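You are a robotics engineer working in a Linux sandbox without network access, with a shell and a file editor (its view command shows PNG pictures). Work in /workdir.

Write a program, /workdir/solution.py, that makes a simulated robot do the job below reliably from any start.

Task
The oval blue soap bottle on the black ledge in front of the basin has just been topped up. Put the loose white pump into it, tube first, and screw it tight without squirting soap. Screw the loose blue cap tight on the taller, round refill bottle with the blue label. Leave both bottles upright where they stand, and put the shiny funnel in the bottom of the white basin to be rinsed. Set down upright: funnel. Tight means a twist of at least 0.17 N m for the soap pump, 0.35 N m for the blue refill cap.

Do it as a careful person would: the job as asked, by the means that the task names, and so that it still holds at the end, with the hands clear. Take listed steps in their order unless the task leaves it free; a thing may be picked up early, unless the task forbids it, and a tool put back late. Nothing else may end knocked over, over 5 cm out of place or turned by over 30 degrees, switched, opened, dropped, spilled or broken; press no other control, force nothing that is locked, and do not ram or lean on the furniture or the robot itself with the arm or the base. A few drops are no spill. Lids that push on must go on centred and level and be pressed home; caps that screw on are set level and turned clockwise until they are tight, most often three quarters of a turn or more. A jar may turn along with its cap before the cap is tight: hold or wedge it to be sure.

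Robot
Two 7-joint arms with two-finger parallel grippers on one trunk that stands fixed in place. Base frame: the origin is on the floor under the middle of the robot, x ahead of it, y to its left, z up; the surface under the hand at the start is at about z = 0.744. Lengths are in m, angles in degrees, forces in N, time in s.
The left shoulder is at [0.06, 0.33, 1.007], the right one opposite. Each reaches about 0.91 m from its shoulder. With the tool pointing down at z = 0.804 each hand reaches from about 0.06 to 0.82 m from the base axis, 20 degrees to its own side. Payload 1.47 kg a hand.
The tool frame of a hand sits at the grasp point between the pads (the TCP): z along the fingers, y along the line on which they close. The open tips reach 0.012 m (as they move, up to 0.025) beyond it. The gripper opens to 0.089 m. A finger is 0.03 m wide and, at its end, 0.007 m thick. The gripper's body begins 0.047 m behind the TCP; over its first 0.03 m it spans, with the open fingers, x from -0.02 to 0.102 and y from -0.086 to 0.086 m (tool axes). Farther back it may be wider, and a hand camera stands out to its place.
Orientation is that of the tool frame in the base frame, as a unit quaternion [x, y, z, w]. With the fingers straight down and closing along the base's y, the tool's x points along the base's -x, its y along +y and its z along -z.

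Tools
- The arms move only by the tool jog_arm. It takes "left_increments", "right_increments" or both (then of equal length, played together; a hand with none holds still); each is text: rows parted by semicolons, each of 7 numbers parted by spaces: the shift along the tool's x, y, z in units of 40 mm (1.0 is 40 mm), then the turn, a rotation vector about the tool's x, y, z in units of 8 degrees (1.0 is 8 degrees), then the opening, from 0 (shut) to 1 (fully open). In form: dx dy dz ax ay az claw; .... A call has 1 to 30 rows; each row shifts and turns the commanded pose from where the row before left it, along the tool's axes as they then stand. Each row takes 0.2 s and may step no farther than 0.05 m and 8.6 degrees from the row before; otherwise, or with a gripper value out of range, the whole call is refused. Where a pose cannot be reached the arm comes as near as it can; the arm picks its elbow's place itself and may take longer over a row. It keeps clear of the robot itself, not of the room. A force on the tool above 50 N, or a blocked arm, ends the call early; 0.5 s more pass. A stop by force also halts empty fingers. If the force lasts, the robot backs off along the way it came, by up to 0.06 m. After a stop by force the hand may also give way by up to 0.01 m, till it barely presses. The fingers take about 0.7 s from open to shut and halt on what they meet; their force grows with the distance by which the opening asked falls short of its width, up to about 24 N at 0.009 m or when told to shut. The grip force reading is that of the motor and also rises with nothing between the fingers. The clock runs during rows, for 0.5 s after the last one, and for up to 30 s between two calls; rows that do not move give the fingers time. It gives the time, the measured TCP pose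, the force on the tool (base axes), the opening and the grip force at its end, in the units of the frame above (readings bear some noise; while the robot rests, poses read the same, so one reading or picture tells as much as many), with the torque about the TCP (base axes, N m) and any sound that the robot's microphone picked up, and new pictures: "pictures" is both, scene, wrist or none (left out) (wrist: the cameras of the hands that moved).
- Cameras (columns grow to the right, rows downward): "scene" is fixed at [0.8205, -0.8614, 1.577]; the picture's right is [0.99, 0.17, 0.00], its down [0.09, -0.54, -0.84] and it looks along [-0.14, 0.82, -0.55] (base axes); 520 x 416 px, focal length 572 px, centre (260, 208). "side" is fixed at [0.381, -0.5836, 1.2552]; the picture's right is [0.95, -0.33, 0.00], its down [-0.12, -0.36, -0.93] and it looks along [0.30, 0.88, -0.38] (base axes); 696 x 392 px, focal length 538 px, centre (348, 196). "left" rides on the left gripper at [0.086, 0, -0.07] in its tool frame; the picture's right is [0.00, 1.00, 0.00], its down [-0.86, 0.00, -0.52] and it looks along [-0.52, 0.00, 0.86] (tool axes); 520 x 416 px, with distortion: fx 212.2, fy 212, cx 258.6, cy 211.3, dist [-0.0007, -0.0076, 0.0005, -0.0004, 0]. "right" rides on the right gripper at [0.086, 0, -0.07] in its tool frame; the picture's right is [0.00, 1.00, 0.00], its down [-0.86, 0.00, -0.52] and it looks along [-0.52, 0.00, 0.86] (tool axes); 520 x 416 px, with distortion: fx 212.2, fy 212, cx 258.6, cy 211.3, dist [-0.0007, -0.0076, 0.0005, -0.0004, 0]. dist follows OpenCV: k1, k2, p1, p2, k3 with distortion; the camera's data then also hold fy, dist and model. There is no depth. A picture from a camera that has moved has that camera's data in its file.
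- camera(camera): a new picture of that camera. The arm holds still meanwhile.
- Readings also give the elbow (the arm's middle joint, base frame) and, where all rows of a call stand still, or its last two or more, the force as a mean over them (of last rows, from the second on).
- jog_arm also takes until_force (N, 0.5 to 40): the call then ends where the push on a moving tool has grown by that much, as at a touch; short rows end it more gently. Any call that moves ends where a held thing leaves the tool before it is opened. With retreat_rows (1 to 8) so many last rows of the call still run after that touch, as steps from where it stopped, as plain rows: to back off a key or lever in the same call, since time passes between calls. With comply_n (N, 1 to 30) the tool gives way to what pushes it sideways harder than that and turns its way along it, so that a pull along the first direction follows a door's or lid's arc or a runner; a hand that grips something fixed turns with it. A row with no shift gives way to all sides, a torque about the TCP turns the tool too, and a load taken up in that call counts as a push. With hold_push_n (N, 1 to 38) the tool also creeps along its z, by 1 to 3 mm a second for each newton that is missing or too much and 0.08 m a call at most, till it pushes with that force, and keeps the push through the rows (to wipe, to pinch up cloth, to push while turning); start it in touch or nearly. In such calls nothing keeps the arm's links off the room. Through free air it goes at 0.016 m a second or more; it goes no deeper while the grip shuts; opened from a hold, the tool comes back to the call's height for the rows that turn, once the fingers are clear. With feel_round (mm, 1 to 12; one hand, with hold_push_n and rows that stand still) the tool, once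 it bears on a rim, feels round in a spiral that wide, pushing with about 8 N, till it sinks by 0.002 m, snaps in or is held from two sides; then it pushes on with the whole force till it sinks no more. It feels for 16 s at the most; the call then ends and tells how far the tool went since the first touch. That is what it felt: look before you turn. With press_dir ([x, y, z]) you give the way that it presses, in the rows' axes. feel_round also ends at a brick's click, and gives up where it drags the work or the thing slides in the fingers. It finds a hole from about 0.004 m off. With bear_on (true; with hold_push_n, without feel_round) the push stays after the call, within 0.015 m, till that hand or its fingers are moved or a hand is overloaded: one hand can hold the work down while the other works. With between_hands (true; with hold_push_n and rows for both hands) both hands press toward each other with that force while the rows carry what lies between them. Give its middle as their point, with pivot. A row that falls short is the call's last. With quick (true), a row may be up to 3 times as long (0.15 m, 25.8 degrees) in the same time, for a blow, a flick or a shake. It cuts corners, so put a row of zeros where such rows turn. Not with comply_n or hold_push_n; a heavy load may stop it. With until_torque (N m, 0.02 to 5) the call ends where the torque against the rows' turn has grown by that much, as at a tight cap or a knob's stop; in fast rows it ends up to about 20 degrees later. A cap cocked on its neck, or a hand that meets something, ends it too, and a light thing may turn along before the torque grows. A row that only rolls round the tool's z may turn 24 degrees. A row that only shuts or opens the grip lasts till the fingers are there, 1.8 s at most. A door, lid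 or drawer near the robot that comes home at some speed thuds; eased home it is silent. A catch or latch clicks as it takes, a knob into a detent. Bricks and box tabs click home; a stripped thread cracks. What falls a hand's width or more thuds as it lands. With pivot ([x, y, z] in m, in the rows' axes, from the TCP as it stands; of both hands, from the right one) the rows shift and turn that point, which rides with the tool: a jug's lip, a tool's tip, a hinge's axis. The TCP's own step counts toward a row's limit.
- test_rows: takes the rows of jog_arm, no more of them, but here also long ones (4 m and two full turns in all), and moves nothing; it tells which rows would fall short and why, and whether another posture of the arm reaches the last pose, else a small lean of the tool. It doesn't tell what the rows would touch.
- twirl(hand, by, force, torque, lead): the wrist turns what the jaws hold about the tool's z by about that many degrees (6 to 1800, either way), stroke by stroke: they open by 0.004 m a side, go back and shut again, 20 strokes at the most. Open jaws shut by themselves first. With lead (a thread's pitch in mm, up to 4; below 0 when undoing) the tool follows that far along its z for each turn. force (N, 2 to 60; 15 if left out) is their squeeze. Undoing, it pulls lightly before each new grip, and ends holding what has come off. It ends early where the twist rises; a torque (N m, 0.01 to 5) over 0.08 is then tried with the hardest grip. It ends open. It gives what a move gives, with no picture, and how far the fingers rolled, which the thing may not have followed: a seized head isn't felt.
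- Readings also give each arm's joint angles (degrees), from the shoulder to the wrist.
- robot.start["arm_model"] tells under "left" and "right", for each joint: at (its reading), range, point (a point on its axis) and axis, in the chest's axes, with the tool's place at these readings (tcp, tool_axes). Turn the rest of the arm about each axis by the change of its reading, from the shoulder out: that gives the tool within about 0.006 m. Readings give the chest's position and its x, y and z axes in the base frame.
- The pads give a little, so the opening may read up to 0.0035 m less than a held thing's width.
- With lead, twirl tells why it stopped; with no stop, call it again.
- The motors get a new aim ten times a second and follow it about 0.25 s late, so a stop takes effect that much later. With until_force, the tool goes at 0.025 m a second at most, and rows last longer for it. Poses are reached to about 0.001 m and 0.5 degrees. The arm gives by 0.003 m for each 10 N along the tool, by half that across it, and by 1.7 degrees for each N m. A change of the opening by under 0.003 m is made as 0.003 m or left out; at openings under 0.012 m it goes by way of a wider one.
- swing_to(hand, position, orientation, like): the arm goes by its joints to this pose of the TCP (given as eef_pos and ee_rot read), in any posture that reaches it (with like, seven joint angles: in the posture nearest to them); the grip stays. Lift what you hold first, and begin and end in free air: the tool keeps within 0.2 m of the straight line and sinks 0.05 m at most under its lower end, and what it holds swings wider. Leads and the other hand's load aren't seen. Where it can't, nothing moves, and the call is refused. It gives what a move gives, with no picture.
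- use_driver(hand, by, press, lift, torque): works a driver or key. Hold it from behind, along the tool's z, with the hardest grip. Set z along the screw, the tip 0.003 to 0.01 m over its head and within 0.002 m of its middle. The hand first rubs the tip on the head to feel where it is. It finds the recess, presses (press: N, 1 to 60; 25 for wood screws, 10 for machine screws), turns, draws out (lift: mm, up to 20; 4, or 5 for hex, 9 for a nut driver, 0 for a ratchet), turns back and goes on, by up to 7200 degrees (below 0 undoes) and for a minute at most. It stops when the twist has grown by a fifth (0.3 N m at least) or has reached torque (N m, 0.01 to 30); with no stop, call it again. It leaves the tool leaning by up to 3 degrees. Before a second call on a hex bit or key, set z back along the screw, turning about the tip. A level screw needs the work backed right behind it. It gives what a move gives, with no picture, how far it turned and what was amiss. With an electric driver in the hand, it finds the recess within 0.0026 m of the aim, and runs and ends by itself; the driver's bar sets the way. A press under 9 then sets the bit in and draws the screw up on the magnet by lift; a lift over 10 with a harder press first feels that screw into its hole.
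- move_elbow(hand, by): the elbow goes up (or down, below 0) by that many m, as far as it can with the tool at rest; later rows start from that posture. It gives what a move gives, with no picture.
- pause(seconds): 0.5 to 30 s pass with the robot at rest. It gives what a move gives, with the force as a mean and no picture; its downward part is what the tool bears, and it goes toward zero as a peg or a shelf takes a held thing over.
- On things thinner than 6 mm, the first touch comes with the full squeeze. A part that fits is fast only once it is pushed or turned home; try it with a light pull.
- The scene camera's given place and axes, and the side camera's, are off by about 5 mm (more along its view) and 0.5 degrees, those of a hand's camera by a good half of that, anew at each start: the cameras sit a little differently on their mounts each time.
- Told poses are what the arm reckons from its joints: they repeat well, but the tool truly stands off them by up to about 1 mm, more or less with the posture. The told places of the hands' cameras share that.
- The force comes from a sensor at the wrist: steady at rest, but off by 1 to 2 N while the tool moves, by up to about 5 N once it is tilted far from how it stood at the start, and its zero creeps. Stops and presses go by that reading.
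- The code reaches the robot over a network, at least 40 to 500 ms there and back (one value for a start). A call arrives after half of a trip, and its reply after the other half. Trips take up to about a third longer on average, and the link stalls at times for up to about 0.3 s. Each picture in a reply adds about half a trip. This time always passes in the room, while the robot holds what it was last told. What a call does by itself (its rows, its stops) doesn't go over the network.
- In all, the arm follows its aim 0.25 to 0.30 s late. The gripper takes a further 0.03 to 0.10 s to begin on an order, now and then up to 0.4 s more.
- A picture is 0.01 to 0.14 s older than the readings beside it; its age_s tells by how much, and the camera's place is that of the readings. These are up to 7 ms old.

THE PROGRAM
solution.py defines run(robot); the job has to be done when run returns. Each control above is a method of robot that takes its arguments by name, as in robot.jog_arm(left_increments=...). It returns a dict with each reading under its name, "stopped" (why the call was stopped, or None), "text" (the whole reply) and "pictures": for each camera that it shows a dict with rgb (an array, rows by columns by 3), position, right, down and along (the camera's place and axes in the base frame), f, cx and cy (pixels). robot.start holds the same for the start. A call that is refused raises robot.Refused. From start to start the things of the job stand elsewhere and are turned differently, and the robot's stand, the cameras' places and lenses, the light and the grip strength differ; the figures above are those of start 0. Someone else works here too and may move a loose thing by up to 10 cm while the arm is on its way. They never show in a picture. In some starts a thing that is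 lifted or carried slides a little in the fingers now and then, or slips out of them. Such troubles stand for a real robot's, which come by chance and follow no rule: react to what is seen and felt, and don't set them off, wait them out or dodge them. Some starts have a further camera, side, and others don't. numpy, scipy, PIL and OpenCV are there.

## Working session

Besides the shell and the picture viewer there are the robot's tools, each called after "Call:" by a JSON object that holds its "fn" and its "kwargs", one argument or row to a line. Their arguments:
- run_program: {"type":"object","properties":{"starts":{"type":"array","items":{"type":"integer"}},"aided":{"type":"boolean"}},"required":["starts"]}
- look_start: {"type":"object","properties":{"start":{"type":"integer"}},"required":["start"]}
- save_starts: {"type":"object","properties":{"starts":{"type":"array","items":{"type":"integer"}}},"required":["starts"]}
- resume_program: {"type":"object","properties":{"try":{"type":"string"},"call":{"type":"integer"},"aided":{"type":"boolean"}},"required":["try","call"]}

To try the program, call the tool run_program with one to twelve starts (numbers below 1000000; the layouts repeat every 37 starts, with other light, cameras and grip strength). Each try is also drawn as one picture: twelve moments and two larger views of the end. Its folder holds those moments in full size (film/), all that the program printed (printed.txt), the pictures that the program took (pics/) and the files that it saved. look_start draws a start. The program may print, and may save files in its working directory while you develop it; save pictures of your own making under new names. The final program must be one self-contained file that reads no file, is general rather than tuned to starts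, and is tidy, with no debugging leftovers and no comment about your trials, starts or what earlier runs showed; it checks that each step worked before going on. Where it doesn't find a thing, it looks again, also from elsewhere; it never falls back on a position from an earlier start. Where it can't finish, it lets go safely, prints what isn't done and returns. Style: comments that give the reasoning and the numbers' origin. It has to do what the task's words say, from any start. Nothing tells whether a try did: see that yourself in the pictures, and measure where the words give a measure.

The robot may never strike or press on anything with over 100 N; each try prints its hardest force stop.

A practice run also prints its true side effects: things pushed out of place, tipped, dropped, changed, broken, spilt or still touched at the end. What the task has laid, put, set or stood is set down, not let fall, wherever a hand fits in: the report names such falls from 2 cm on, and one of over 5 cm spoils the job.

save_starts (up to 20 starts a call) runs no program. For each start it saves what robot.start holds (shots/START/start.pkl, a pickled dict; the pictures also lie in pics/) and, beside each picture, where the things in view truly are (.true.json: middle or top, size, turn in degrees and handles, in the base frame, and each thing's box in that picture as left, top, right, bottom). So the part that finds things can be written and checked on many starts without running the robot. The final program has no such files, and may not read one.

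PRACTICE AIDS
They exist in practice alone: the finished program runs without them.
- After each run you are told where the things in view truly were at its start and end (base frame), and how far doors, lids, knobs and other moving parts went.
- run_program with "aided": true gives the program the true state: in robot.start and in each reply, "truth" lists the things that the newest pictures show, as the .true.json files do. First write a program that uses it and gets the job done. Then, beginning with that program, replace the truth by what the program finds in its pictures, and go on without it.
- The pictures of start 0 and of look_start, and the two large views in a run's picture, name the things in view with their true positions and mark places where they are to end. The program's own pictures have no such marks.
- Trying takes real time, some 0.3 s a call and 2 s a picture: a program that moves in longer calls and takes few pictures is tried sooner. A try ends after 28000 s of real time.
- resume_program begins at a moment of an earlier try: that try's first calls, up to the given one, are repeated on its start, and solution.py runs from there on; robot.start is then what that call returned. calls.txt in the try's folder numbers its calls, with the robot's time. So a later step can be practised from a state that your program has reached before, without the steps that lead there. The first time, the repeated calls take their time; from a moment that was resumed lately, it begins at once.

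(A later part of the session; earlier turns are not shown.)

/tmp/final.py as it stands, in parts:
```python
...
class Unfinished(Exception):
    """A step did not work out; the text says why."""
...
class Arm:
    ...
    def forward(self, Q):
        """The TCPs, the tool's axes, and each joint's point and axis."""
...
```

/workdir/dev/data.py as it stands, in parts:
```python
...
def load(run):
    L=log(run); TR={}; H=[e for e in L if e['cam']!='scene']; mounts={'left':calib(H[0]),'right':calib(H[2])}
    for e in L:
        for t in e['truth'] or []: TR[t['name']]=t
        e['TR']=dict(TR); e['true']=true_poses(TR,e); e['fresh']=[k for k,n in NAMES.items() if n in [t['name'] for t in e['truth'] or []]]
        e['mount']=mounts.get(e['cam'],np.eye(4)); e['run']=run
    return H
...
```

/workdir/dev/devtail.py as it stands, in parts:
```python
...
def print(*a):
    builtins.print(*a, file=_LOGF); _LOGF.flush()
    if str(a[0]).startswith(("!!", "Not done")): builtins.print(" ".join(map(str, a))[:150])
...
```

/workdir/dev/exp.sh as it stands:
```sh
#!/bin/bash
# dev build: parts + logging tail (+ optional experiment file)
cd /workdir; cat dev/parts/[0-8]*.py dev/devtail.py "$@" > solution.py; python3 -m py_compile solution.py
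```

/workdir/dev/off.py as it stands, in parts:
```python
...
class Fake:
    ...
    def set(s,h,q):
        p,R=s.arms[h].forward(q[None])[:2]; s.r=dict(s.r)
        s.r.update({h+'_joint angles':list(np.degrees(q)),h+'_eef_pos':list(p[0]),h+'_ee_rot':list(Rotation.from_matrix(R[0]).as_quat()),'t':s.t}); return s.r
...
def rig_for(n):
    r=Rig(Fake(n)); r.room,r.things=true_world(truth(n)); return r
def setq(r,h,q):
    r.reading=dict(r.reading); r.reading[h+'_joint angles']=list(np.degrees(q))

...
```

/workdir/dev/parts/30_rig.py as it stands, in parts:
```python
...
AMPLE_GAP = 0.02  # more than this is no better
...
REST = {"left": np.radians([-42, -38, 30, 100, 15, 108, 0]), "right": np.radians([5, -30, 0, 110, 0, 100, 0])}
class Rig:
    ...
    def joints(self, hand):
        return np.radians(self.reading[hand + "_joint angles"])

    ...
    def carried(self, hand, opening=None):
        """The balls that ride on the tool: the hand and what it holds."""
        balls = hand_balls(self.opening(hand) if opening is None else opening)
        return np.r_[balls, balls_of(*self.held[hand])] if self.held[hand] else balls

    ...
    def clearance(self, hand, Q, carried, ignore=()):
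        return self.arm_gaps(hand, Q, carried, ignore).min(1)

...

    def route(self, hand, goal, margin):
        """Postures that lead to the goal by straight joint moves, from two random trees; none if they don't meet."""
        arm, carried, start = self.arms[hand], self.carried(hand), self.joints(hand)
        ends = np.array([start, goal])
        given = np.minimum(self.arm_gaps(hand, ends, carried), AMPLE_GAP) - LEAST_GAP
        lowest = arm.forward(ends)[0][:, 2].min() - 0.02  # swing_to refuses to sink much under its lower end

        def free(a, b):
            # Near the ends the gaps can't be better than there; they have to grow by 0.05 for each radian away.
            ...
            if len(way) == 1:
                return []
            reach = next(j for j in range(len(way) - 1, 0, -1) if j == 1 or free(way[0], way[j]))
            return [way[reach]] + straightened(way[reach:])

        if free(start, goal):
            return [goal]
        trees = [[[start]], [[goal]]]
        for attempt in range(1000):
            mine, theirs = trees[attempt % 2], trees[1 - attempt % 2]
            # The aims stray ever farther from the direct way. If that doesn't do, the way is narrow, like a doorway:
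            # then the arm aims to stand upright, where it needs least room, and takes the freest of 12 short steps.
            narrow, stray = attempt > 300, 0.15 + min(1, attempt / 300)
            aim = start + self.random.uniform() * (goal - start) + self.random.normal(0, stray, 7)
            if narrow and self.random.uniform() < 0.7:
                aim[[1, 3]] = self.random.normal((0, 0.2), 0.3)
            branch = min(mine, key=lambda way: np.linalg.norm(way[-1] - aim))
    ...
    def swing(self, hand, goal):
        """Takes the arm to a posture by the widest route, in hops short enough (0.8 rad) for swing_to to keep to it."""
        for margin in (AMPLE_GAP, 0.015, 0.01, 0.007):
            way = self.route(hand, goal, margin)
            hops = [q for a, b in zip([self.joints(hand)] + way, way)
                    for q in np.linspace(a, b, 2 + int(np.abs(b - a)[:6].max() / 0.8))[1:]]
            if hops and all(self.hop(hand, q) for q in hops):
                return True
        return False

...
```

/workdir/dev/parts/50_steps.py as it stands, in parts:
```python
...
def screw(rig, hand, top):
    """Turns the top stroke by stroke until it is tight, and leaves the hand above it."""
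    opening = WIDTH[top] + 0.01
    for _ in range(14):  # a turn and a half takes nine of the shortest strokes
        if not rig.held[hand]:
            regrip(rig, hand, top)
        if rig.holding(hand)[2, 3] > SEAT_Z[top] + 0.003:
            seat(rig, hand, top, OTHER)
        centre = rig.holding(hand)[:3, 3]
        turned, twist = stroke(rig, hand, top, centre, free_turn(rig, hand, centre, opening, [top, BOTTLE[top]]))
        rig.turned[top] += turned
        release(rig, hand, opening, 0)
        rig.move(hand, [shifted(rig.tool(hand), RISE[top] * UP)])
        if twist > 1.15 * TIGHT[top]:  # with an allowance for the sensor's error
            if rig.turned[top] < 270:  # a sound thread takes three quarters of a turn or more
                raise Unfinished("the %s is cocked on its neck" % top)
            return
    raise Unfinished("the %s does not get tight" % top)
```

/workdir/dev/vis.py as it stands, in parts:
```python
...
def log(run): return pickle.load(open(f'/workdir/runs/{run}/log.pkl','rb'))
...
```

```bash
cd /workdir; head -20 dev/vis.py; cat > /tmp/det.py <<'E'
exec(open('/workdir/dev/off.py').read())
import re
def case(run,n0):
    L=pickle.load(open(f'/workdir/runs/{run}/log.pkl','rb')); e=[x for x in L if x['n']<n0][-1]
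    r=rig_for(int(run.split('start')[1])%37%20); r.reading=dict(e['read']); r.room=e['room']; r.things=dict(e['things']); r.held={'left':None,'right':None}
    rows={}
    for l in open(f'/workdir/runs/{run}/log.txt'):
        m=re.match(r'#(\d+) [\d.]+ (\w+) (\w+) .* q (\[.*?\]).* w ([\d.]+)',l)
        if m: rows[int(m[1])]=(m[2],m[3],np.radians(eval(m[4])),float(m[5]))
    k=n0
    while rows.get(k-1,('x',))[0]=='swing_to' and rows[k-1][1]==rows[n0][1]: k-=1
    for j in sorted(rows):
        if j<k: setq(r,rows[j][1],rows[j][2]); r.reading[rows[j][1]+'_gripper_width']=rows[j][3]
    h=rows[n0][1]; j=[j for j in sorted(rows) if j>n0 and rows[j][0]!='swing_to'][0]; goal=rows[j-1][2]
    return r,h,goal
for run,n0 in (('041_start87',230),('042_start119',68),('042_start119',216),('045_start155',64),('045_start148',17),('045_start155',26)):
    r,h,goal=case(run,n0); print(run,h,np.degrees(r.joints(h)).round(),np.degrees(goal).round(),r.clearance(h,np.array([r.joints(h),goal]),r.carried(h)))
    for m in (0.02,0.015,0.01,0.007):
        out=[]
        for s in range(4):
            t=time.time(); w=r.route(h,goal,m)
            out.append('%.2f/%d/%.1fs'%(r.arms[h].forward(np.array(w))[0][:,2].max(),len(w),time.time()-t) if w else 'none')
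        print('   ',m,out)
E
python3 /tmp/det.py
```

```text
import glob,pickle,json,time,sys,os
for f in sorted(glob.glob('/workdir/dev/parts/[0-8]*.py')): exec(compile(open(f).read(),f,'exec'))
sys.path.insert(0,'/workdir/dev'); import cam
np.set_printoptions(precision=2,suppress=True,linewidth=200)
RUNS=sorted(d.split('/')[-1] for d in glob.glob('/workdir/runs/02[345]*') if '023_start16' not in d)
def log(run): return pickle.load(open(f'/workdir/runs/{run}/log.pkl','rb'))
def tool_of(e,h): return pose(e['read'][h+'_eef_pos'],Rotation.from_quat(e['read'][h+'_ee_rot']).as_matrix())
def overlay(pic,view,items,sc=3,g=0.7,box=None,label='',cover=None):
    im=cv2.resize((255*(pic['rgb'][:,:,::-1]/max(100,np.percentile(pic['rgb'],99))).clip(0,1)**g).astype(np.uint8),None,fx=sc,fy=sc,interpolation=cv2.INTER_CUBIC); allp=[]
    for shape,T in items:
        o=view.outline(shape,T,2.5)
        if not len(o[0]): continue
        e=view.support(o,T[None],1); s=np.isfinite(e); uv=view.project(place(T,o[0]))[0]; allp.append(uv)
        for u,a,b in zip((uv+0.5)*sc-0.5,e[0],s[0]):
            x,y=int(round(u[0])),int(round(u[1]))
            cv2.rectangle(im,(x,y),(x+(sc>2),y+(sc>2)),(255,128,0) if not b else (0,255,0) if a>0.25 else (0,0,255),-1)
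    if isinstance(box,int):
        c=np.vstack(allp).mean(0) if allp else np.array([260,208]); c=np.clip(c,box,np.array(pic['rgb'].shape[1::-1])-box); box=[c[0]-box,c[1]-box,c[0]+box,c[1]+box]
    if box is not None: im=im[int(box[1]*sc):int(box[3]*sc),int(box[0]*sc):int(box[2]*sc)].copy()
    cv2.putText(im,label,(3,12),0,0.42,(0,255,255),1); return im
041_start87 left [ 53.  73. -82.  72. 115.  58. -62.] [-42. -38.  30. 100.  15. 108.   0.] [0.046 0.046]
    0.02 ['1.23/4/0.6s', '1.56/2/0.3s', '1.23/4/0.8s', '1.23/3/0.6s']
    0.015 ['1.23/4/0.5s', '1.28/4/0.3s', '1.23/3/0.6s', '1.33/3/0.5s']
    0.01 ['1.41/2/0.5s', '1.23/3/0.6s', '1.52/5/0.5s', '1.59/2/0.7s']
    0.007 ['1.23/2/0.4s', '1.23/3/0.6s', '1.72/2/0.5s', '1.23/3/0.4s']
042_start119 right [  97.   42.  -29.  109. -101.   58.  154.] [  54.   66.   30.   81. -113.   97.  138.] [0.003 0.013]
    0.02 ['none', 'none', 'none', 'none']
    0.015 ['none', 'none', 'none', 'none']
    0.01 ['1.07/4/0.7s', '1.25/4/2.3s', '0.99/2/0.4s', '1.01/5/0.3s']
    0.007 ['0.87/3/0.4s', '1.25/3/0.6s', '0.90/2/1.1s', '1.05/4/0.2s']
042_start119 left [-42. -38.  30. 100.  15. 108.   0.] [   5.    0.  -11.  152.  149.   39. -164.] [0.046 0.011]
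    0.02 ['none', 'none', 'none', 'none']
    0.015 ['none', 'none', 'none', '1.17/2/4.2s']
    0.01 ['1.21/2/0.2s', '1.06/2/0.1s', '1.12/3/0.1s', '1.11/2/0.1s']
    0.007 ['0.99/2/0.1s', '1.19/3/0.1s', '1.13/3/0.1s', '1.19/3/0.1s']
045_start155 right [  81.   38.  -11.  110. -108.   66.  151.] [  38.   70.   48.   92. -132.  106.  134.] [0.013 0.007]
    0.02 ['1.09/5/2.8s', 'none', '0.81/2/0.2s', 'none']
    0.015 ['0.84/3/4.0s', '0.87/2/0.5s', '1.14/3/1.2s', '1.02/3/0.5s']
    0.01 ['0.89/2/0.5s', '0.96/2/0.1s', '1.01/4/0.3s', '0.80/2/0.2s']
    0.007 ['0.89/2/0.0s', '1.04/3/0.3s', '0.80/2/0.1s', '0.80/2/0.0s']
045_start148 left [ 48.  55. -52.  78. -18.   7.  65.] [-42. -38.  30. 100.  15. 108.   0.] [0.046 0.046]
    0.02 ['1.23/4/0.6s', '1.27/4/0.6s', '1.23/3/0.6s', '1.31/3/0.6s']
    0.015 ['1.23/3/0.6s', '1.25/3/0.2s', '1.23/3/0.5s', '1.30/2/0.7s']
    0.01 ['1.28/2/0.4s', '1.35/2/0.4s', '1.23/4/0.4s', '1.24/2/0.3s']
    0.007 ['1.42/2/0.4s', '1.50/2/0.6s', '1.52/2/0.5s', '1.43/2/0.6s']
045_start155 left [ -41.  -40.   29.  141. -139.  -40.  144.] [ 22.   0.  40. 118. -47.  52.  89.] [0.034 0.046]
    0.02 ['1.02/1/0.0s', '1.02/1/0.0s', '1.02/1/0.0s', '1.02/1/0.0s']
    0.015 ['1.02/1/0.0s', '1.02/1/0.0s', '1.02/1/0.0s', '1.02/1/0.0s']
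    0.01 ['1.02/1/0.0s', '1.02/1/0.0s', '1.02/1/0.0s', '1.02/1/0.0s']
    0.007 ['1.02/1/0.0s', '1.02/1/0.0s', '1.02/1/0.0s', '1.02/1/0.0s']
```

```bash
cd /workdir; python3 - <<'E'
import sys
sys.path.insert(0,'dev'); from rep import rep
rep('30_rig.py','def route(self, hand, goal, margin):','def route(self, hand, goal, margin, attempts):')
rep('30_rig.py','for attempt in range(1000):','for attempt in range(attempts):')
rep('30_rig.py','''        for margin in (AMPLE_GAP, 0.015, 0.01, 0.007):
            way = self.route(hand, goal, margin)
''','''        margins = (AMPLE_GAP, 0.015, 0.01)
        for margin, attempts in [(m, 300) for m in margins] + [(m, 1000) for m in margins + (0.007,)]:  # detours last
            way = self.route(hand, goal, margin, attempts)
''')
E
cat > /tmp/d75.py <<'E'
exec(open('/workdir/dev/off.py').read())
r=rig_for(75); r.things={}
print(np.degrees(r.joints('left')).round(), r.clearance('left',r.joints('left')[None],r.carried('left')))
r.robot.set('right',REST['right']); r.reading=r.robot.r
for m,a in ((.02,300),(.015,300),(.01,300),(.02,1000),(.015,1000)):
    out=[]
    for s in range(6):
        t=time.time(); w=r.route('left',REST['left'],m,a)
        out.append('%.2f/%d/%.1fs'%(r.arms['left'].forward(np.array(w))[0][:,2].max(),len(w),time.time()-t) if w else 'none')
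    print(m,a,out)
E
python3 /tmp/d75.py
```

```text
[-145.   31.   85.   97.  -31.   82.  124.] [-0.052]
0.02 300 ['none', 'none', 'none', 'none', 'none', 'none']
0.015 300 ['none', 'none', 'none', 'none', 'none', 'none']
0.01 300 ['none', 'none', 'none', 'none', 'none', 'none']
0.02 1000 ['1.82/7/2.3s', '1.83/7/2.5s', '1.84/6/1.9s', '1.85/7/3.5s', '1.66/6/3.1s', '1.80/8/3.9s']
0.015 1000 ['1.85/5/3.6s', '1.72/5/2.4s', '1.77/6/2.6s', '1.56/5/2.1s', '1.86/5/2.9s', '1.76/6/2.3s']
```

```bash
cd /workdir; python3 - <<'E'
import sys
sys.path.insert(0,'dev'); from rep import rep
rep('50_steps.py','''                raise Unfinished("the %s is cocked on its neck" % top)
            return
''','''                raise Unfinished("the %s is cocked on its neck" % top)
            print("The %s is tight: %.2f N m after %.0f degrees." % (top, twist, rig.turned[top]))
            return
''')
E
dev/exp.sh
```

```text
(no output)
```

Call:
{"fn": "run_program", "kwargs": {
  "starts": [159,160,161,162,163,164,165,166,167,185,186,187]
}}

```text
start 159: the program ran to its end; ended at 440 s after 233 calls; force stops 0; side effects: none; picture: runs/046_start159/film.png
truly, at the start (base frame, m): blue soap bottle middle [0.516, 0.207, 0.805], turned -96.0 degrees; soap refill bottle middle [0.51, -0.02, 0.83], turned -180.0 degrees; funnel middle [0.508, 0.425, 0.783], turned -131.0 degrees; basin top [0.766, 0.22, 0.78], turned -90.0 degrees; soap pump head middle [0.504, 0.09, 0.755], slid to -0.0 (shut 0.0, open 0.011); soap pump middle [0.538, 0.165, 0.758], turned -19.0 degrees; blue refill cap middle [0.5, 0.29, 0.753], turned -90.0 degrees; spare pump head middle [0.522, -0.401, 0.895], slid to -0.0 (shut 0.0, open 0.011); spare pump middle [0.53,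 -0.4, 0.813], turned -82.0 degrees; tap knob middle [0.869, 0.216, 1.034], turned to 0.0 degrees (shut 0.0, open 90.0)
truly, at the end (base frame, m): blue soap bottle middle [0.518, 0.205, 0.805], turned -100.0 degrees; soap refill bottle middle [0.51, -0.02, 0.83], turned -179.0 degrees; funnel middle [0.737, 0.297, 0.821], turned 98.0 degrees; basin top [0.766, 0.22, 0.78], turned -90.0 degrees; spare pump head middle [0.522, -0.401, 0.895], slid to -0.0 (shut 0.0, open 0.011); soap pump head middle [0.517, 0.213, 0.895], slid to -0.0 (shut 0.0, open 0.011); spare pump middle [0.53, -0.4, 0.813], turned -82.0 degrees; blue refill cap middle [0.51, -0.02, 0.91], turned -40.0 degrees; soap pump middle [0.518, 0.205, 0.813], turned -176.0 degrees; clear spare bottle middle [0.53, -0.4, 0.805], turned -82.0 degrees
truly, parts that move: soap pump head slides from 0 (shut) to 11 (open) mm: -0 at the start, -0 to -0 on the way, -0 at the end; spare pump head slides from 0 (shut) to 11 (open) mm: -0 at the start, -0 to -0 on the way, -0 at the end; tap knob turns from 0 (shut) to 90 (open) degrees: 0 at the start, 0 to 0 on the way, 0 at the end

start 160: the program ran to its end; ended at 437 s after 230 calls; force stops 0; side effects: none; picture: runs/046_start160/film.png
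truly, at the start (base frame, m): blue soap bottle middle [0.666, 0.157, 0.805], turned -96.0 degrees; soap refill bottle middle [0.675, -0.077, 0.83], turned 61.0 degrees; funnel middle [0.681, 0.398, 0.783], turned -36.0 degrees; basin top [0.916, 0.17, 0.78], turned -90.0 degrees
truly, at the end (base frame, m): blue soap bottle middle [0.668, 0.157, 0.805], turned -96.0 degrees; soap refill bottle middle [0.675, -0.076, 0.83], turned 61.0 degrees; funnel middle [0.889, 0.24, 0.82], turned -128.0 degrees; basin top [0.916, 0.17, 0.78], turned -90.0 degrees
truly, parts that move: spare pump head slides from 0 (shut) to 11 (open) mm: -0 at the start, -0 to -0 on the way, -0 at the end; tap knob turns from 0 (shut) to 90 (open) degrees: 0 at the start, 0 to 0 on the way, 0 at the end; soap pump head slides from 0 (shut) to 11 (open) mm: -0 at the start, -0 to -0 on the way, -0 at the end

start 161: the program ran to its end; ended at 428 s after 219 calls; force stops 0; side effects: none; picture: runs/046_start161/film.png
truly, at the start (base frame, m): blue soap bottle middle [0.666, 0.157, 0.805], turned -96.0 degrees; soap refill bottle middle [0.682, -0.067, 0.83], turned -173.0 degrees; funnel middle [0.672, 0.362, 0.783], turned -73.0 degrees; basin top [0.916, 0.17, 0.78], turned -90.0 degrees
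truly, at the end (base frame, m): blue soap bottle middle [0.667, 0.155, 0.805], turned -94.0 degrees; soap refill bottle middle [0.682, -0.067, 0.83], turned -173.0 degrees; funnel middle [0.887, 0.092, 0.821], turned -105.0 degrees; basin top [0.916, 0.17, 0.78], turned -90.0 degrees; spare pump head middle [0.671, -0.451, 0.895], slid to -0.0 (shut 0.0, open 0.011)
truly, parts that move: spare pump head slides from 0 (shut) to 11 (open) mm: -0 at the start, -0 to -0 on the way, -0 at the end; tap knob turns from 0 (shut) to 90 (open) degrees: 0 at the start, 0 to 0 on the way, 0 at the end; soap pump head slides from 0 (shut) to 11 (open) mm: -0 at the start, -0 to -0 on the way, -0 at the end

start 162: the program ran to its end; ended at 383 s after 206 calls; force stops 0; side effects: none; picture: runs/046_start162/film.png
truly, at the start (base frame, m): blue soap bottle middle [0.516, 0.257, 0.805], turned -96.0 degrees; soap refill bottle middle [0.546, 0.03, 0.83], turned 161.0 degrees; funnel middle [0.504, 0.449, 0.783], turned -36.0 degrees; basin top [0.766, 0.27, 0.78], turned -90.0 degrees; blue refill cap middle [0.5, 0.34, 0.753], turned -90.0 degrees; soap pump head middle [0.504, 0.139, 0.755], slid to -0.0 (shut 0.0, open 0.011); soap pump middle [0.538, 0.215, 0.758], turned -19.0 degrees; spare pump head middle [0.521, -0.351, 0.895], slid to -0.0 (shut 0.0, open 0.011); spare pump middle [0.53, -0.35, 0.813], turned -82.0 degrees; clear spare bottle middle [0.53, -0.35, 0.805], turned -82.0 degrees
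truly, at the end (base frame, m): blue soap bottle middle [0.52, 0.257, 0.805], turned -96.0 degrees; soap refill bottle middle [0.547, 0.03, 0.83], turned 164.0 degrees; funnel middle [0.758, 0.332, 0.819], turned 174.0 degrees; basin top [0.766, 0.27, 0.78], turned -90.0 degrees; spare pump head middle [0.521, -0.351, 0.895], slid to -0.0 (shut 0.0, open 0.011); spare pump middle [0.53, -0.35, 0.813], turned -82.0 degrees; soap pump head middle [0.516, 0.264, 0.895], slid to -0.0 (shut 0.0, open 0.011); soap pump middle [0.52, 0.257, 0.813], turned -152.0 degrees; clear spare bottle middle [0.53, -0.35, 0.805], turned -82.0 degrees; blue refill cap middle [0.547, 0.03, 0.91], turned -106.0 degrees
truly, parts that move: soap pump head slides from 0 (shut) to 11 (open) mm: -0 at the start, -0 to -0 on the way, -0 at the end; spare pump head slides from 0 (shut) to 11 (open) mm: -0 at the start, -0 to -0 on the way, -0 at the end; tap knob turns from 0 (shut) to 90 (open) degrees: 0 at the start, 0 to 0 on the way, 0 at the end

start 163: the program ran to its end; ended at 458 s after 214 calls; force stops 0; side effects: none; picture: runs/046_start163/film.png
truly, at the start (base frame, m): blue soap bottle middle [0.566, 0.207, 0.805], turned -96.0 degrees; soap refill bottle middle [0.595, 0.01, 0.83], turned -146.0 degrees; funnel middle [0.619, 0.44, 0.783], turned -136.0 degrees; basin top [0.816, 0.22, 0.78], turned -90.0 degrees; soap pump head middle [0.554, 0.089, 0.755], slid to -0.0 (shut 0.0, open 0.011); soap pump middle [0.588, 0.165, 0.758], turned -19.0 degrees; blue refill cap middle [0.55, 0.29, 0.753], turned -90.0 degrees; spare pump head middle [0.571, -0.401, 0.895], slid to -0.0 (shut 0.0, open 0.011)
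truly, at the end (base frame, m): blue soap bottle middle [0.565, 0.206, 0.805], turned -96.0 degrees; soap refill bottle middle [0.594, 0.011, 0.83], turned -145.0 degrees; funnel middle [0.785, 0.287, 0.82], turned -106.0 degrees; basin top [0.816, 0.22, 0.78], turned -90.0 degrees; spare pump head middle [0.571, -0.401, 0.895], slid to -0.0 (shut 0.0, open 0.011); soap pump head middle [0.56, 0.213, 0.895], slid to -0.0 (shut 0.0, open 0.011); spare pump middle [0.58, -0.4, 0.813], turned -82.0 degrees; soap pump middle [0.565, 0.206, 0.813], turned -147.0 degrees
truly, parts that move: soap pump head slides from 0 (shut) to 11 (open) mm: -0 at the start, -0 to -0 on the way, -0 at the end; spare pump head slides from 0 (shut) to 11 (open) mm: -0 at the start, -0 to -0 on the way, -0 at the end; tap knob turns from 0 (shut) to 90 (open) degrees: 0 at the start, 0 to 0 on the way, 0 at the end

start 164: the program ran to its end; ended at 457 s after 244 calls; force stops 0; side effects: none; picture: runs/046_start164/film.png
truly, at the start (base frame, m): blue soap bottle middle [0.516, 0.207, 0.805], turned -96.0 degrees; soap refill bottle middle [0.522, -0.037, 0.83], turned -40.0 degrees; funnel middle [0.591, 0.458, 0.783], turned -33.0 degrees; basin top [0.766, 0.22, 0.78], turned -90.0 degrees; blue refill cap middle [0.5, 0.29, 0.753], turned -90.0 degrees; soap pump head middle [0.504, 0.089, 0.755], slid to -0.0 (shut 0.0, open 0.011); tap knob middle [0.869, 0.216, 1.034], turned to 0.0 degrees (shut 0.0, open 90.0); soap pump middle [0.538, 0.165, 0.758], turned -19.0 degrees
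truly, at the end (base frame, m): blue soap bottle middle [0.518, 0.206, 0.805], turned -96.0 degrees; soap refill bottle middle [0.522, -0.038, 0.83], turned -42.0 degrees; funnel middle [0.728, 0.15, 0.821], turned -150.0 degrees; basin top [0.766, 0.22, 0.78], turned -90.0 degrees; spare pump head middle [0.521, -0.401, 0.895], slid to -0.0 (shut 0.0, open 0.011); soap pump head middle [0.513, 0.214, 0.895], slid to -0.0 (shut 0.0, open 0.011); spare pump middle [0.53, -0.4, 0.813], turned -82.0 degrees; blue refill cap middle [0.522, -0.038, 0.91], turned -175.0 degrees; soap pump middle [0.518, 0.206, 0.813], turned -151.0 degrees; clear spare bottle middle [0.53, -0.4, 0.805], turned -82.0 degrees
truly, parts that move: soap pump head slides from 0 (shut) to 11 (open) mm: -0 at the start, -0 to -0 on the way, -0 at the end; tap knob turns from 0 (shut) to 90 (open) degrees: 0 at the start, 0 to 0 on the way, 0 at the end; spare pump head slides from 0 (shut) to 11 (open) mm: -0 at the start, -0 to -0 on the way, -0 at the end

start 165: the program ran to its end; ended at 415 s after 226 calls; force stops 0; side effects: none; picture: runs/046_start165/film.png
truly, at the start (base frame, m): blue soap bottle middle [0.516, 0.207, 0.805], turned -96.0 degrees; soap refill bottle middle [0.519, -0.032, 0.83], turned -3.0 degrees; funnel middle [0.548, 0.378, 0.783], turned 158.0 degrees; basin top [0.766, 0.22, 0.78], turned -90.0 degrees; blue refill cap middle [0.5, 0.29, 0.753], turned -90.0 degrees; soap pump head middle [0.504, 0.089, 0.755], slid to -0.0 (shut 0.0, open 0.011); soap pump middle [0.538, 0.165, 0.758], turned -19.0 degrees; spare pump head middle [0.521, -0.401, 0.895], slid to -0.0 (shut 0.0, open 0.011)
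truly, at the end (base frame, m): blue soap bottle middle [0.518, 0.206, 0.805], turned -97.0 degrees; soap refill bottle middle [0.519, -0.033, 0.83], turned -4.0 degrees; funnel middle [0.745, 0.15, 0.82], turned 111.0 degrees; basin top [0.766, 0.22, 0.78], turned -90.0 degrees; spare pump head middle [0.521, -0.401, 0.895], slid to -0.0 (shut 0.0, open 0.011); soap pump head middle [0.514, 0.214, 0.895], slid to -0.0 (shut 0.0, open 0.011); spare pump middle [0.53, -0.4, 0.813], turned -82.0 degrees; blue refill cap middle [0.519, -0.033, 0.91], turned 158.0 degrees; soap pump middle [0.518, 0.206, 0.813], turned -157.0 degrees; clear spare bottle middle [0.53, -0.4, 0.805], turned -82.0 degrees
truly, parts that move: soap pump head slides from 0 (shut) to 11 (open) mm: -0 at the start, -0 to -0 on the way, -0 at the end; spare pump head slides from 0 (shut) to 11 (open) mm: -0 at the start, -0 to -0 on the way, -0 at the end; tap knob turns from 0 (shut) to 90 (open) degrees: 0 at the start, 0 to 0 on the way, 0 at the end

start 166: the program ran to its end; ended at 375 s after 209 calls; force stops 0; side effects: none; picture: runs/046_start166/film.png
truly, at the start (base frame, m): blue soap bottle middle [0.516, 0.207, 0.805], turned -96.0 degrees; soap refill bottle middle [0.512, -0.014, 0.83], turned 72.0 degrees; funnel middle [0.499, 0.448, 0.783], turned 45.0 degrees; basin top [0.766, 0.22, 0.78], turned -90.0 degrees; blue refill cap middle [0.5, 0.29, 0.753], turned -90.0 degrees; soap pump head middle [0.504, 0.089, 0.755], slid to -0.0 (shut 0.0, open 0.011); soap pump middle [0.538, 0.165, 0.758], turned -19.0 degrees; spare pump head middle [0.521, -0.401, 0.895], slid to -0.0 (shut 0.0, open 0.011)
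truly, at the end (base frame, m): blue soap bottle middle [0.516, 0.206, 0.805], turned -96.0 degrees; soap refill bottle middle [0.512, -0.014, 0.83], turned 72.0 degrees; funnel middle [0.753, 0.296, 0.82], turned 31.0 degrees; basin top [0.766, 0.22, 0.78], turned -90.0 degrees; spare pump head middle [0.521, -0.401, 0.895], slid to -0.0 (shut 0.0, open 0.011); soap pump head middle [0.514, 0.214, 0.895], slid to -0.0 (shut 0.0, open 0.011); spare pump middle [0.53, -0.4, 0.813], turned -82.0 degrees; soap pump middle [0.516, 0.206, 0.813], turned -171.0 degrees; blue refill cap middle [0.512, -0.014, 0.91], turned 163.0 degrees; clear spare bottle middle [0.53, -0.4, 0.805], turned -82.0 degrees
truly, parts that move: soap pump head slides from 0 (shut) to 11 (open) mm: -0 at the start, -0 to -0 on the way, -0 at the end; spare pump head slides from 0 (shut) to 11 (open) mm: -0 at the start, -0 to -0 on the way, -0 at the end; tap knob turns from 0 (shut) to 90 (open) degrees: 0 at the start, 0 to 0 on the way, 0 at the end

start 167: the program ran to its end; ended at 370 s after 211 calls; force stops 0; side effects: none; picture: runs/046_start167/film.png
truly, at the start (base frame, m): blue soap bottle middle [0.516, 0.257, 0.805], turned -96.0 degrees; soap refill bottle middle [0.523, 0.084, 0.83], turned 32.0 degrees; funnel middle [0.503, 0.431, 0.783], turned 9.0 degrees; basin top [0.766, 0.27, 0.78], turned -90.0 degrees; blue refill cap middle [0.5, 0.34, 0.753], turned -90.0 degrees; soap pump head middle [0.504, 0.139, 0.755], slid to -0.0 (shut 0.0, open 0.011); soap pump middle [0.538, 0.215, 0.758], turned -19.0 degrees; tap knob middle [0.869, 0.266, 1.034], turned to 0.0 degrees (shut 0.0, open 90.0); spare pump head middle [0.521, -0.351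, 0.895], slid to -0.0 (shut 0.0, open 0.011)
truly, at the end (base frame, m): blue soap bottle middle [0.518, 0.257, 0.805], turned -96.0 degrees; soap refill bottle middle [0.525, 0.084, 0.83], turned 31.0 degrees; funnel middle [0.735, 0.338, 0.82], turned -111.0 degrees; basin top [0.766, 0.27, 0.78], turned -90.0 degrees; spare pump head middle [0.521, -0.351, 0.895], slid to -0.0 (shut 0.0, open 0.011); spare pump middle [0.53, -0.35, 0.813], turned -82.0 degrees; soap pump head middle [0.518, 0.266, 0.895], slid to -0.0 (shut 0.0, open 0.011); blue refill cap middle [0.525, 0.084, 0.91], turned -85.0 degrees; soap pump middle [0.518, 0.257, 0.813], turned -180.0 degrees; clear spare bottle middle [0.53, -0.35, 0.805], turned -82.0 degrees
truly, parts that move: soap pump head slides from 0 (shut) to 11 (open) mm: -0 at the start, -0 to -0 on the way, -0 at the end; tap knob turns from 0 (shut) to 90 (open) degrees: 0 at the start, 0 to 0 on the way, 0 at the end; spare pump head slides from 0 (shut) to 11 (open) mm: -0 at the start, -0 to -0 on the way, -0 at the end

start 185: the program ran to its end; ended at 446 s after 231 calls; force stops 0; side effects: none; picture: runs/046_start185/film.png
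truly, at the start (base frame, m): blue soap bottle middle [0.666, 0.157, 0.805], turned -96.0 degrees; soap refill bottle middle [0.656, -0.031, 0.83], turned 98.0 degrees; funnel middle [0.718, 0.34, 0.783], turned -15.0 degrees; basin top [0.916, 0.17, 0.78], turned -90.0 degrees; blue refill cap middle [0.65, 0.24, 0.753], turned -90.0 degrees
truly, at the end (base frame, m): blue soap bottle middle [0.669, 0.157, 0.805], turned -96.0 degrees; soap refill bottle middle [0.656, -0.031, 0.83], turned 100.0 degrees; funnel middle [0.89, 0.237, 0.82], turned -75.0 degrees; basin top [0.916, 0.17, 0.78], turned -90.0 degrees
truly, parts that move: spare pump head slides from 0 (shut) to 11 (open) mm: -0 at the start, -0 to -0 on the way, -0 at the end; tap knob turns from 0 (shut) to 90 (open) degrees: 0 at the start, 0 to 0 on the way, 0 at the end; soap pump head slides from 0 (shut) to 11 (open) mm: -0 at the start, -0 to -0 on the way, -0 at the end

start 186: the program ran to its end; ended at 487 s after 246 calls; force stops 0; side effects: none; picture: runs/046_start186/film.png
truly, at the start (base frame, m): blue soap bottle middle [0.566, 0.207, 0.805], turned -96.0 degrees; soap refill bottle middle [0.569, 0.032, 0.83], turned -165.0 degrees; funnel middle [0.593, 0.433, 0.783], turned 72.0 degrees; basin top [0.816, 0.22, 0.78], turned -90.0 degrees; soap pump head middle [0.554, 0.089, 0.755], slid to -0.0 (shut 0.0, open 0.011); blue refill cap middle [0.55, 0.29, 0.753], turned -90.0 degrees; soap pump middle [0.588, 0.165, 0.758], turned -19.0 degrees
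truly, at the end (base frame, m): blue soap bottle middle [0.573, 0.209, 0.805], turned -96.0 degrees; soap refill bottle middle [0.568, 0.033, 0.83], turned -165.0 degrees; funnel middle [0.8, 0.291, 0.82], turned -12.0 degrees; basin top [0.816, 0.22, 0.78], turned -90.0 degrees; spare pump head middle [0.571, -0.401, 0.895], slid to -0.0 (shut 0.0, open 0.011); soap pump head middle [0.573, 0.217, 0.895], slid to -0.0 (shut 0.0, open 0.011); spare pump middle [0.58, -0.4, 0.813], turned -82.0 degrees; soap pump middle [0.573, 0.209, 0.813], turned -180.0 degrees
truly, parts that move: soap pump head slides from 0 (shut) to 11 (open) mm: -0 at the start, -0 to -0 on the way, -0 at the end; spare pump head slides from 0 (shut) to 11 (open) mm: -0 at the start, -0 to -0 on the way, -0 at the end; tap knob turns from 0 (shut) to 90 (open) degrees: 0 at the start, 0 to 0 on the way, 0 at the end
!! #185 rinse_funnel the funnel is not where it was

start 187: the program ran to its end; ended at 379 s after 204 calls; force stops 0; side effects: none; picture: runs/046_start187/film.png
truly, at the start (base frame, m): blue soap bottle middle [0.616, 0.207, 0.805], turned -96.0 degrees; soap refill bottle middle [0.635, 0.039, 0.83], turned 126.0 degrees; funnel middle [0.601, 0.409, 0.783], turned -22.0 degrees; basin top [0.866, 0.22, 0.78], turned -90.0 degrees; soap pump head middle [0.604, 0.089, 0.755], slid to -0.0 (shut 0.0, open 0.011); soap pump middle [0.638, 0.165, 0.758], turned -19.0 degrees; blue refill cap middle [0.6, 0.29, 0.753], turned -90.0 degrees
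truly, at the end (base frame, m): blue soap bottle middle [0.619, 0.208, 0.805], turned -97.0 degrees; soap refill bottle middle [0.636, 0.04, 0.83], turned 126.0 degrees; funnel middle [0.83, 0.292, 0.821], turned -171.0 degrees; basin top [0.866, 0.22, 0.78], turned -90.0 degrees; spare pump head middle [0.621, -0.401, 0.895], slid to -0.0 (shut 0.0, open 0.011); soap pump head middle [0.617, 0.217, 0.895], slid to -0.0 (shut 0.0, open 0.011)
truly, parts that move: soap pump head slides from 0 (shut) to 11 (open) mm: -0 at the start, -0 to -0 on the way, -0 at the end; spare pump head slides from 0 (shut) to 11 (open) mm: -0 at the start, -0 to -0 on the way, -0 at the end; tap knob turns from 0 (shut) to 90 (open) degrees: 0 at the start, 0 to 0 on the way, 0 at the end
```

```bash
cd /workdir; python3 dev/summ.py runs/046* | grep -v "check_top pump weak" | cut -c1-200; sed -n '/== thread_tube/,/== hold/p' runs/046_start186/log.txt | cut -c1-230
```

```text
046_start159 pump:6 269 449 535/0.25 cap:101 209 400 454/0.48 Fmax 7 cpu 28.
046_start160 pump:1 299 460 532/0.24 cap:1 109 189 269 350 429/-0.04 447/0.50 Fmax 6 cpu 38.
       refine soap weak 0.29/97
046_start161 pump:1 289 479 534/0.27 cap:1 109 230 349 445/0.52 Fmax 7 cpu 37.
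046_start162 pump:1 290 460 539/0.29 cap:101 250 439/0.43 Fmax 14 cpu 41.
       #68 refused swing_to right it found no way there; nothing moved
046_start163 pump:1 289 479 532/0.23 cap:101 220 410 453/0.49 Fmax 3 cpu 26.
046_start164 pump:1 300 480 536/0.28 cap:101 109 330 451/0.53 Fmax 5 cpu 31.
       check_held funnel weak 0.37/16
046_start165 pump:4 280 460 532/0.24 cap:101 129 409 446/0.51 Fmax 7 cpu 40.
046_start166 pump:2 269 534/0.25 cap:1 119 330 454/0.52 Fmax 4 cpu 41.
       check_held funnel weak 0.36/43
046_start167 pump:2 260 535/0.27 cap:101 199 390 451/0.54 Fmax 5 cpu 36.
046_start185 pump:1 230 450 531/0.24 cap:101 110 240 369 459/0.55 Fmax 4 cpu 36.
046_start186 pump:1 259 449 536/0.26 cap:101 229 419 448/0.49 Fmax 5 cpu 31.
       refine funnel weak 0.09/44
       !! #185 rinse_funnel the funnel is not where it was
046_start187 pump:1 280 430 533/0.23 cap:101 120 340 448/0.50 Fmax 8 cpu 30.
== thread_tube right cpu 12
#38 81.8 swing_to right  [0.4491, 0.1812, 0.9363] q [93, 35, -35, 92, -34, 54, 160] dq 0 F [-0.7, -0.3, -0.8] M [0.02, -0.13, 0.03] w 0.0278 27.5  
#39 83.6 swing_to right  [0.5196, 0.1833, 0.9776] q [95, 40, -42, 95, -68, 46, 154] dq 0 F [-1.0, 0.3, -1.8] M [-0.03, -0.29, -0.05] w 0.0278 28.0  
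#40 85.3 swing_to right  [0.5451, 0.2028, 0.9944] q [98, 44, -49, 98, -102, 40, 148] dq 1 F [-1.2, 0.4, -2.0] M [0.05, -0.28, -0.11] w 0.0278 28.2  
#41 86.5 jog_arm right  [0.5449, 0.2025, 0.9958] q [98, 44, -49, 98, -102, 40, 148]  F [-1.4, 0.6, -2.1] M [0.06, -0.29, -0.14] w 0.0278 27.9  
#42 snap right 
   check_held pump 0.56/265 0.56/266 [0.568  0.2061 0.9855] az -91 tilt 3.8 d [ 2.1 -0.  -6. ]  
   refine soap 0.45/71 [0.5653 0.2066 0.744 ] az 84 tilt 0.0 d [-0.6  0.   0. ]  
#43 88.2 jog_arm right  [0.5423, 0.197, 0.9918] q [99, 46, -50, 99, -105, 44, 153]  F [-1.3, 0.3, -2.2] M [0.07, -0.28, -0.11] w 0.0278 28.1  
#44 snap right 
   check_held pump 0.53/267 [0.5659 0.2008 0.9833] az -93 tilt 0.4 d [-0.2 -0.   0.1]  
   refine soap 0.55/52 [0.5653 0.2063 0.744 ] az 84 tilt 0.0 d [ 0.  -0.3  0. ]  
#45 91.1 jog_arm right {'until_force': 3} [0.5409, 0.1969, 0.9662] q [98, 48, -49, 99, -105, 45, 155]  F [-1.3, 0.8, -2.0] M [0.06, -0.27, -0.17] w 0.0278 27.8  
#46 snap right 
   check_held pump 0.53/262 [0.5638 0.2009 0.9581] az -94 tilt 0.9 d [-0.7  0.2  0.4]  
   refine soap 0.47/103 [0.5651 0.2058 0.744 ] az 84 tilt 0.0 d [-0.2 -0.7  0. ]  
#47 94.6 jog_arm right {'until_force': 3} [0.5416, 0.2023, 0.9282] q [96, 54, -46, 97, -104, 47, 158]  F [-1.5, 0.5, -2.0] M [0.06, -0.26, -0.14] w 0.0278 28.0  
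#48 snap right 
   check_held pump 0.55/222 [0.5628 0.2059 0.9195] az -93 tilt 0.5 d [-1.9 -0.4 -1. ]  
   refine soap 0.51/109 [0.5648 0.2066 0.744 ] az 84 tilt 0.0 d [-0.5  0.3  0. ]  
#49 98.0 jog_arm right {'until_force': 3} [0.544, 0.2032, 0.8949] q [95, 58, -44, 94, -103, 49, 161]  F [-1.3, 0.5, -1.9] M [0.06, -0.25, -0.13] w 0.0278 28.0  
== seat right pump cpu 12
#50 snap right 
   check_held pump 0.50/188 [0.5656 0.2066 0.8864] az -96 tilt 0.6 d [ 0.3 -0.3 -0. ]  
#51 99.7 jog_arm right {'until_force': 3} [0.5438, 0.2033, 0.8879] q [95, 59, -44, 94, -103, 50, 161]  F [-1.5, 0.6, -2.1] M [0.07, -0.27, -0.15] w 0.0278 27.7  
#52 snap right 
   check_held pump 0.48/185 [0.5646 0.2068 0.8797] az -95 tilt 0.4 d [-0.8  0.2  0.2]  
#53 101.4 jog_arm right {'until_force': 3} [0.5441, 0.2021, 0.8881] q [95, 59, -44, 94, -104, 50, 161]  F [-1.5, 0.4, -2.2] M [0.06, -0.28, -0.12] w 0.0278 27.9  
#54 104.9 jog_arm right {'until_force': 3} [0.5456, 0.2032, 0.8734] q [94, 61, -43, 93, -103, 50, 162]  F [-1.5, 0.2, -1.4] M [0.03, -0.25, -0.1] w 0.0278 28.1 stopped in row 13 (right hand): the force on the tool changed by as mu
#55 snap right 
   check_held pump 0.46/182 [0.5672 0.2069 0.8653] az -95 tilt 1.3 d [0.9 0.1 0.3]  
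#56 106.8 jog_arm right  [0.5447, 0.203, 0.8733] q [94, 61, -43, 93, -103, 50, 162]  F [-1.6, 1.0, -2.0] M [0.07, -0.27, -0.21] w 0.0448 0.0  
#57 108.2 jog_arm right  [0.4851, 0.1932, 0.8673] q [101, 56, -41, 102, -101, 55, 163]  F [-1.4, 0.7, -2.0] M [0.07, -0.28, -0.17] w 0.0448 0.1  
== hold right pump cpu 13
```

```bash
cd /workdir; sed -n '/== stroke left cap/,/== rinse/p' runs/046_start162/log.txt | cut -c1-210 | sed 's/ q \[[^]]*\]//' | tail -32; echo; sed -n '/== hold right pump/,/== stroke/p' runs/046_start186/log.txt | cut -c1-210 | sed 's/ q \[[^]]*\]//'
```

```text
#154 290.3 jog_arm left {'until_torque': 0.12} [0.548, 0.0292, 0.9331]  F [1.8, 3.0, 11.3] M [0.23, 0.01, 0.02] w 0.0333 28.2  
#155 291.7 jog_arm left {'until_torque': 0.12} [0.5477, 0.0288, 0.933]  F [0.6, 5.4, 13.0] M [0.23, 0.0, 0.01] w 0.0333 28.0  
stroke 250.2743755245561 250.2743755245561 0.0
#156 293.1 jog_arm left  [0.5477, 0.0291, 0.9329]  F [0.1, -0.2, 0.1] M [0.02, 0.01, 0.0] w 0.043 0.0  
#157 294.1 jog_arm left  [0.546, 0.0274, 0.956]  F [-0.2, 0.0, -0.2] M [0.02, -0.02, -0.02] w 0.0437 0.1  
== regrip left cap cpu 35
#158 296.4 swing_to left  [0.5356, 0.0298, 0.975] dq 3 F [-0.2, -0.3, -0.5] M [0.05, -0.01, -0.03] w 0.0437 0.1  
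#159 300.0 swing_to left  [0.5462, 0.0293, 0.9592] dq 4 F [0.0, -0.1, 0.0] M [0.02, 0.0, 0.0] w 0.0437 0.1  
#160 300.8 jog_arm left  [0.5464, 0.0291, 0.9592]  F [0.1, -0.2, 0.1] M [0.03, 0.0, 0.0] w 0.0437 0.1  
#161 snap left 
#162 snap right 
   check_top cap 0.66/266 [0.5468 0.0297 0.9029] az 171 tilt 0.0 d [-0.1 -0.5  0.3]  
#163 303.3 jog_arm left {'until_force': 3} [0.5468, 0.0297, 0.9285]  F [0.0, 0.1, 0.0] M [-0.03, 0.0, 0.0] w 0.0437 0.0  
#164 304.5 jog_arm left  [0.5468, 0.0297, 0.9287]  F [0.2, 0.0, 0.2] M [-0.02, 0.01, 0.0] w 0.0333 28.1  
== stroke left cap cpu 36
#165 311.8 jog_arm left {'until_torque': 0.12} [0.547, 0.0294, 0.9282]  F [-0.5, 0.5, -1.4] M [0.04, 0.01, 0.0] w 0.0333 27.4  
#166 314.9 jog_arm left {'until_torque': 0.12} [0.5467, 0.03, 0.9273]  F [-0.4, 0.3, 0.0] M [0.0, 0.04, -0.21] w 0.0333 28.0 stopped in row 13 (left hand): the torque grew by 
#167 316.2 jog_arm left  [0.547, 0.0301, 0.9276]  F [0.0, -0.4, -0.1] M [0.0, -0.01, 0.22] w 0.0333 27.6  
#168 318.1 jog_arm left  [0.5463, 0.0296, 0.9273]  F [1.1, 0.9, 2.1] M [0.0, 0.02, 0.28] w 0.0333 27.7  
#169 319.4 jog_arm left  [0.5465, 0.0297, 0.9272]  F [0.9, 0.5, 2.7] M [0.01, 0.07, 0.36] w 0.0333 27.7  
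#170 320.5 jog_arm left  [0.5466, 0.0292, 0.9273]  F [-0.1, 1.9, 3.0] M [-0.03, 0.07, 0.43] w 0.0333 27.6  
#171 321.7 jog_arm left  [0.5465, 0.0292, 0.9272]  F [-0.9, 1.8, 3.3] M [-0.1, 0.27, 0.47] w 0.0333 28.2  
stroke 189.7088565394075 439.98323206396356 0.43
#172 322.7 jog_arm left  [0.5467, 0.0304, 0.9257]  F [0.0, 0.1, -0.1] M [-0.02, 0.0, -0.01] w 0.043 0.1  
#173 323.7 jog_arm left  [0.5461, 0.0299, 0.9557]  F [0.2, 0.1, -0.2] M [-0.01, 0.02, -0.02] w 0.043 0.1  
The cap is tight: 0.43 N m after 440 degrees.
#174 324.7 jog_arm right  [0.5415, 0.0295, 0.8311]  F [-0.5, -0.3, -0.4] M [-0.01, 0.0, 0.11] w 0.0889 0.2  
#175 325.9 jog_arm right  [0.4712, 0.0303, 0.8313]  F [-0.5, -0.3, 0.3] M [0.0, 0.11, 0.11] w 0.0889 0.0  
#176 snap right 
   refine refill 0.44/237 [0.5465 0.0299 0.744 ] az -0 tilt 0.0 d [0.2 0.7 0. ]  
== let_go cpu 36
== rinse_funnel cpu 36

== hold right pump cpu 13
#58 109.8 jog_arm right  [0.5036, 0.2133, 0.7928]  F [-1.5, 0.6, -1.3] M [-0.01, -0.19, -0.07] w 0.0448 0.1  
#59 111.4 jog_arm right  [0.5025, 0.2127, 0.7917]  F [-1.4, 0.4, -1.6] M [-0.01, -0.23, -0.07] w 0.0888 0.0  
#60 snap right 
   refine soap 0.41/220 [0.5736 0.2083 0.744 ] az 84 tilt 0.0 d [6.4 1.4 0. ]  
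#61 115.6 jog_arm right {'until_force': 5} [0.5688, 0.2096, 0.7916]  F [-0.9, 0.4, -2.0] M [-0.02, -0.3, -0.07] w 0.0888 0.1  
#62 117.5 jog_arm right  [0.5685, 0.2089, 0.7917]  F [-1.2, 1.1, -1.8] M [-0.04, -0.27, -0.08] w 0.0759 26.8  
== regrip left pump cpu 13
#63 118.7 jog_arm left  [0.3489, 0.2728, 1.2277]  F [0.3, 0.0, 0.0] M [0.0, 0.04, 0.03] w 0.0389 0.0  
#64 122.3 jog_arm left  [0.5735, 0.2082, 0.9437]  F [-0.4, -0.2, 0.2] M [0.03, -0.06, 0.01] w 0.0389 0.0  
#65 123.4 jog_arm left  [0.5734, 0.208, 0.9445]  F [-0.2, -0.1, 0.3] M [0.02, -0.04, 0.02] w 0.0389 0.0  
#66 snap left 
#67 snap right 
   check_top pump 0.56/305 [0.5743 0.2082 0.8647] az -95 tilt 0.0 d [ 7.1  1.4 -0.5]  
#68 128.5 jog_arm left {'until_force': 3} [0.5746, 0.2086, 0.8831]  F [-0.1, -0.2, 0.3] M [0.02, -0.01, 0.02] w 0.0389 0.1  
#69 130.0 jog_arm left  [0.5745, 0.2084, 0.8835]  F [-0.5, -0.2, 0.4] M [0.0, -0.03, 0.02] w 0.0285 27.6  
== stroke left pump cpu 14
```

```bash
cd /workdir; cat > solution.py <<'E'
def run(robot):
    r = robot.camera(camera="right")
    print([(t["name"], t.get("centre"), t.get("tilt")) for t in r["truth"] if "soap bottle" in t["name"]])
E
python3 - <<'E'
import pickle
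L=pickle.load(open('/workdir/runs/046_start186/log.pkl','rb'))
import cv2,numpy as np
ims=[e['pic']['rgb'][:,:,::-1] for e in L if e['n'] in (55,60)]
cv2.imwrite('/tmp/m.png',np.hstack(ims))
E
```

```text
(no output)
```

Call:
{"fn": "resume_program", "kwargs": {
  "try": "046_start186",
  "call": 57,
  "aided": true
}}

```text
start 186: the program ran to its end; ended at 109 s after 1 calls; force stops 0; side effects: none; picture: runs/047_start186/film.png
truly, at the start (base frame, m): blue soap bottle middle [0.566, 0.207, 0.805], turned -96.0 degrees; soap refill bottle middle [0.569, 0.032, 0.83], turned -165.0 degrees; funnel middle [0.593, 0.433, 0.783], turned 72.0 degrees; basin top [0.816, 0.22, 0.78], turned -90.0 degrees; soap pump head middle [0.554, 0.089, 0.755], slid to -0.0 (shut 0.0, open 0.011); blue refill cap middle [0.55, 0.29, 0.753], turned -90.0 degrees; soap pump middle [0.588, 0.165, 0.758], turned -19.0 degrees
truly, at the end (base frame, m): blue soap bottle middle [0.573, 0.208, 0.805], turned -96.0 degrees; soap refill bottle middle [0.569, 0.032, 0.83], turned -165.0 degrees; funnel middle [0.593, 0.433, 0.783], turned 72.0 degrees; basin top [0.816, 0.22, 0.78], turned -90.0 degrees; soap pump middle [0.573, 0.208, 0.817], turned -5.0 degrees; soap pump head middle [0.572, 0.2, 0.899], slid to -0.0 (shut 0.0, open 0.011); blue refill cap middle [0.55, 0.29, 0.753], turned -90.0 degrees
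truly, parts that move: soap pump head slides from 0 (shut) to 11 (open) mm: -0 at the start, -0 to -0 on the way, -0 at the end; spare pump head slides from 0 (shut) to 11 (open) mm: -0 at the start, -0 to -0 on the way, -0 at the end; tap knob turns from 0 (shut) to 90 (open) degrees: 0 at the start, 0 to 0 on the way, 0 at the end
[('blue soap bottle', [0.573, 0.208, 0.805], 0)]
```

Call:
{"fn": "resume_program", "kwargs": {
  "try": "046_start186",
  "call": 58,
  "aided": true
}}

```text
start 186: the program ran to its end; ended at 110 s after 1 calls; force stops 0; side effects: none; picture: runs/048_start186/film.png
truly, at the start (base frame, m): blue soap bottle middle [0.566, 0.207, 0.805], turned -96.0 degrees; soap refill bottle middle [0.569, 0.032, 0.83], turned -165.0 degrees; funnel middle [0.593, 0.433, 0.783], turned 72.0 degrees; basin top [0.816, 0.22, 0.78], turned -90.0 degrees; soap pump head middle [0.554, 0.089, 0.755], slid to -0.0 (shut 0.0, open 0.011); blue refill cap middle [0.55, 0.29, 0.753], turned -90.0 degrees; soap pump middle [0.588, 0.165, 0.758], turned -19.0 degrees
truly, at the end (base frame, m): blue soap bottle middle [0.573, 0.208, 0.805], turned -96.0 degrees; soap refill bottle middle [0.569, 0.032, 0.83], turned -165.0 degrees; funnel middle [0.593, 0.433, 0.783], turned 72.0 degrees; basin top [0.816, 0.22, 0.78], turned -90.0 degrees; soap pump middle [0.573, 0.208, 0.817], turned -5.0 degrees; blue refill cap middle [0.55, 0.29, 0.753], turned -90.0 degrees; soap pump head middle [0.572, 0.2, 0.899], slid to -0.0 (shut 0.0, open 0.011)
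truly, parts that move: soap pump head slides from 0 (shut) to 11 (open) mm: -0 at the start, -0 to -0 on the way, -0 at the end
[('blue soap bottle', [0.573, 0.208, 0.805], 0)]
```

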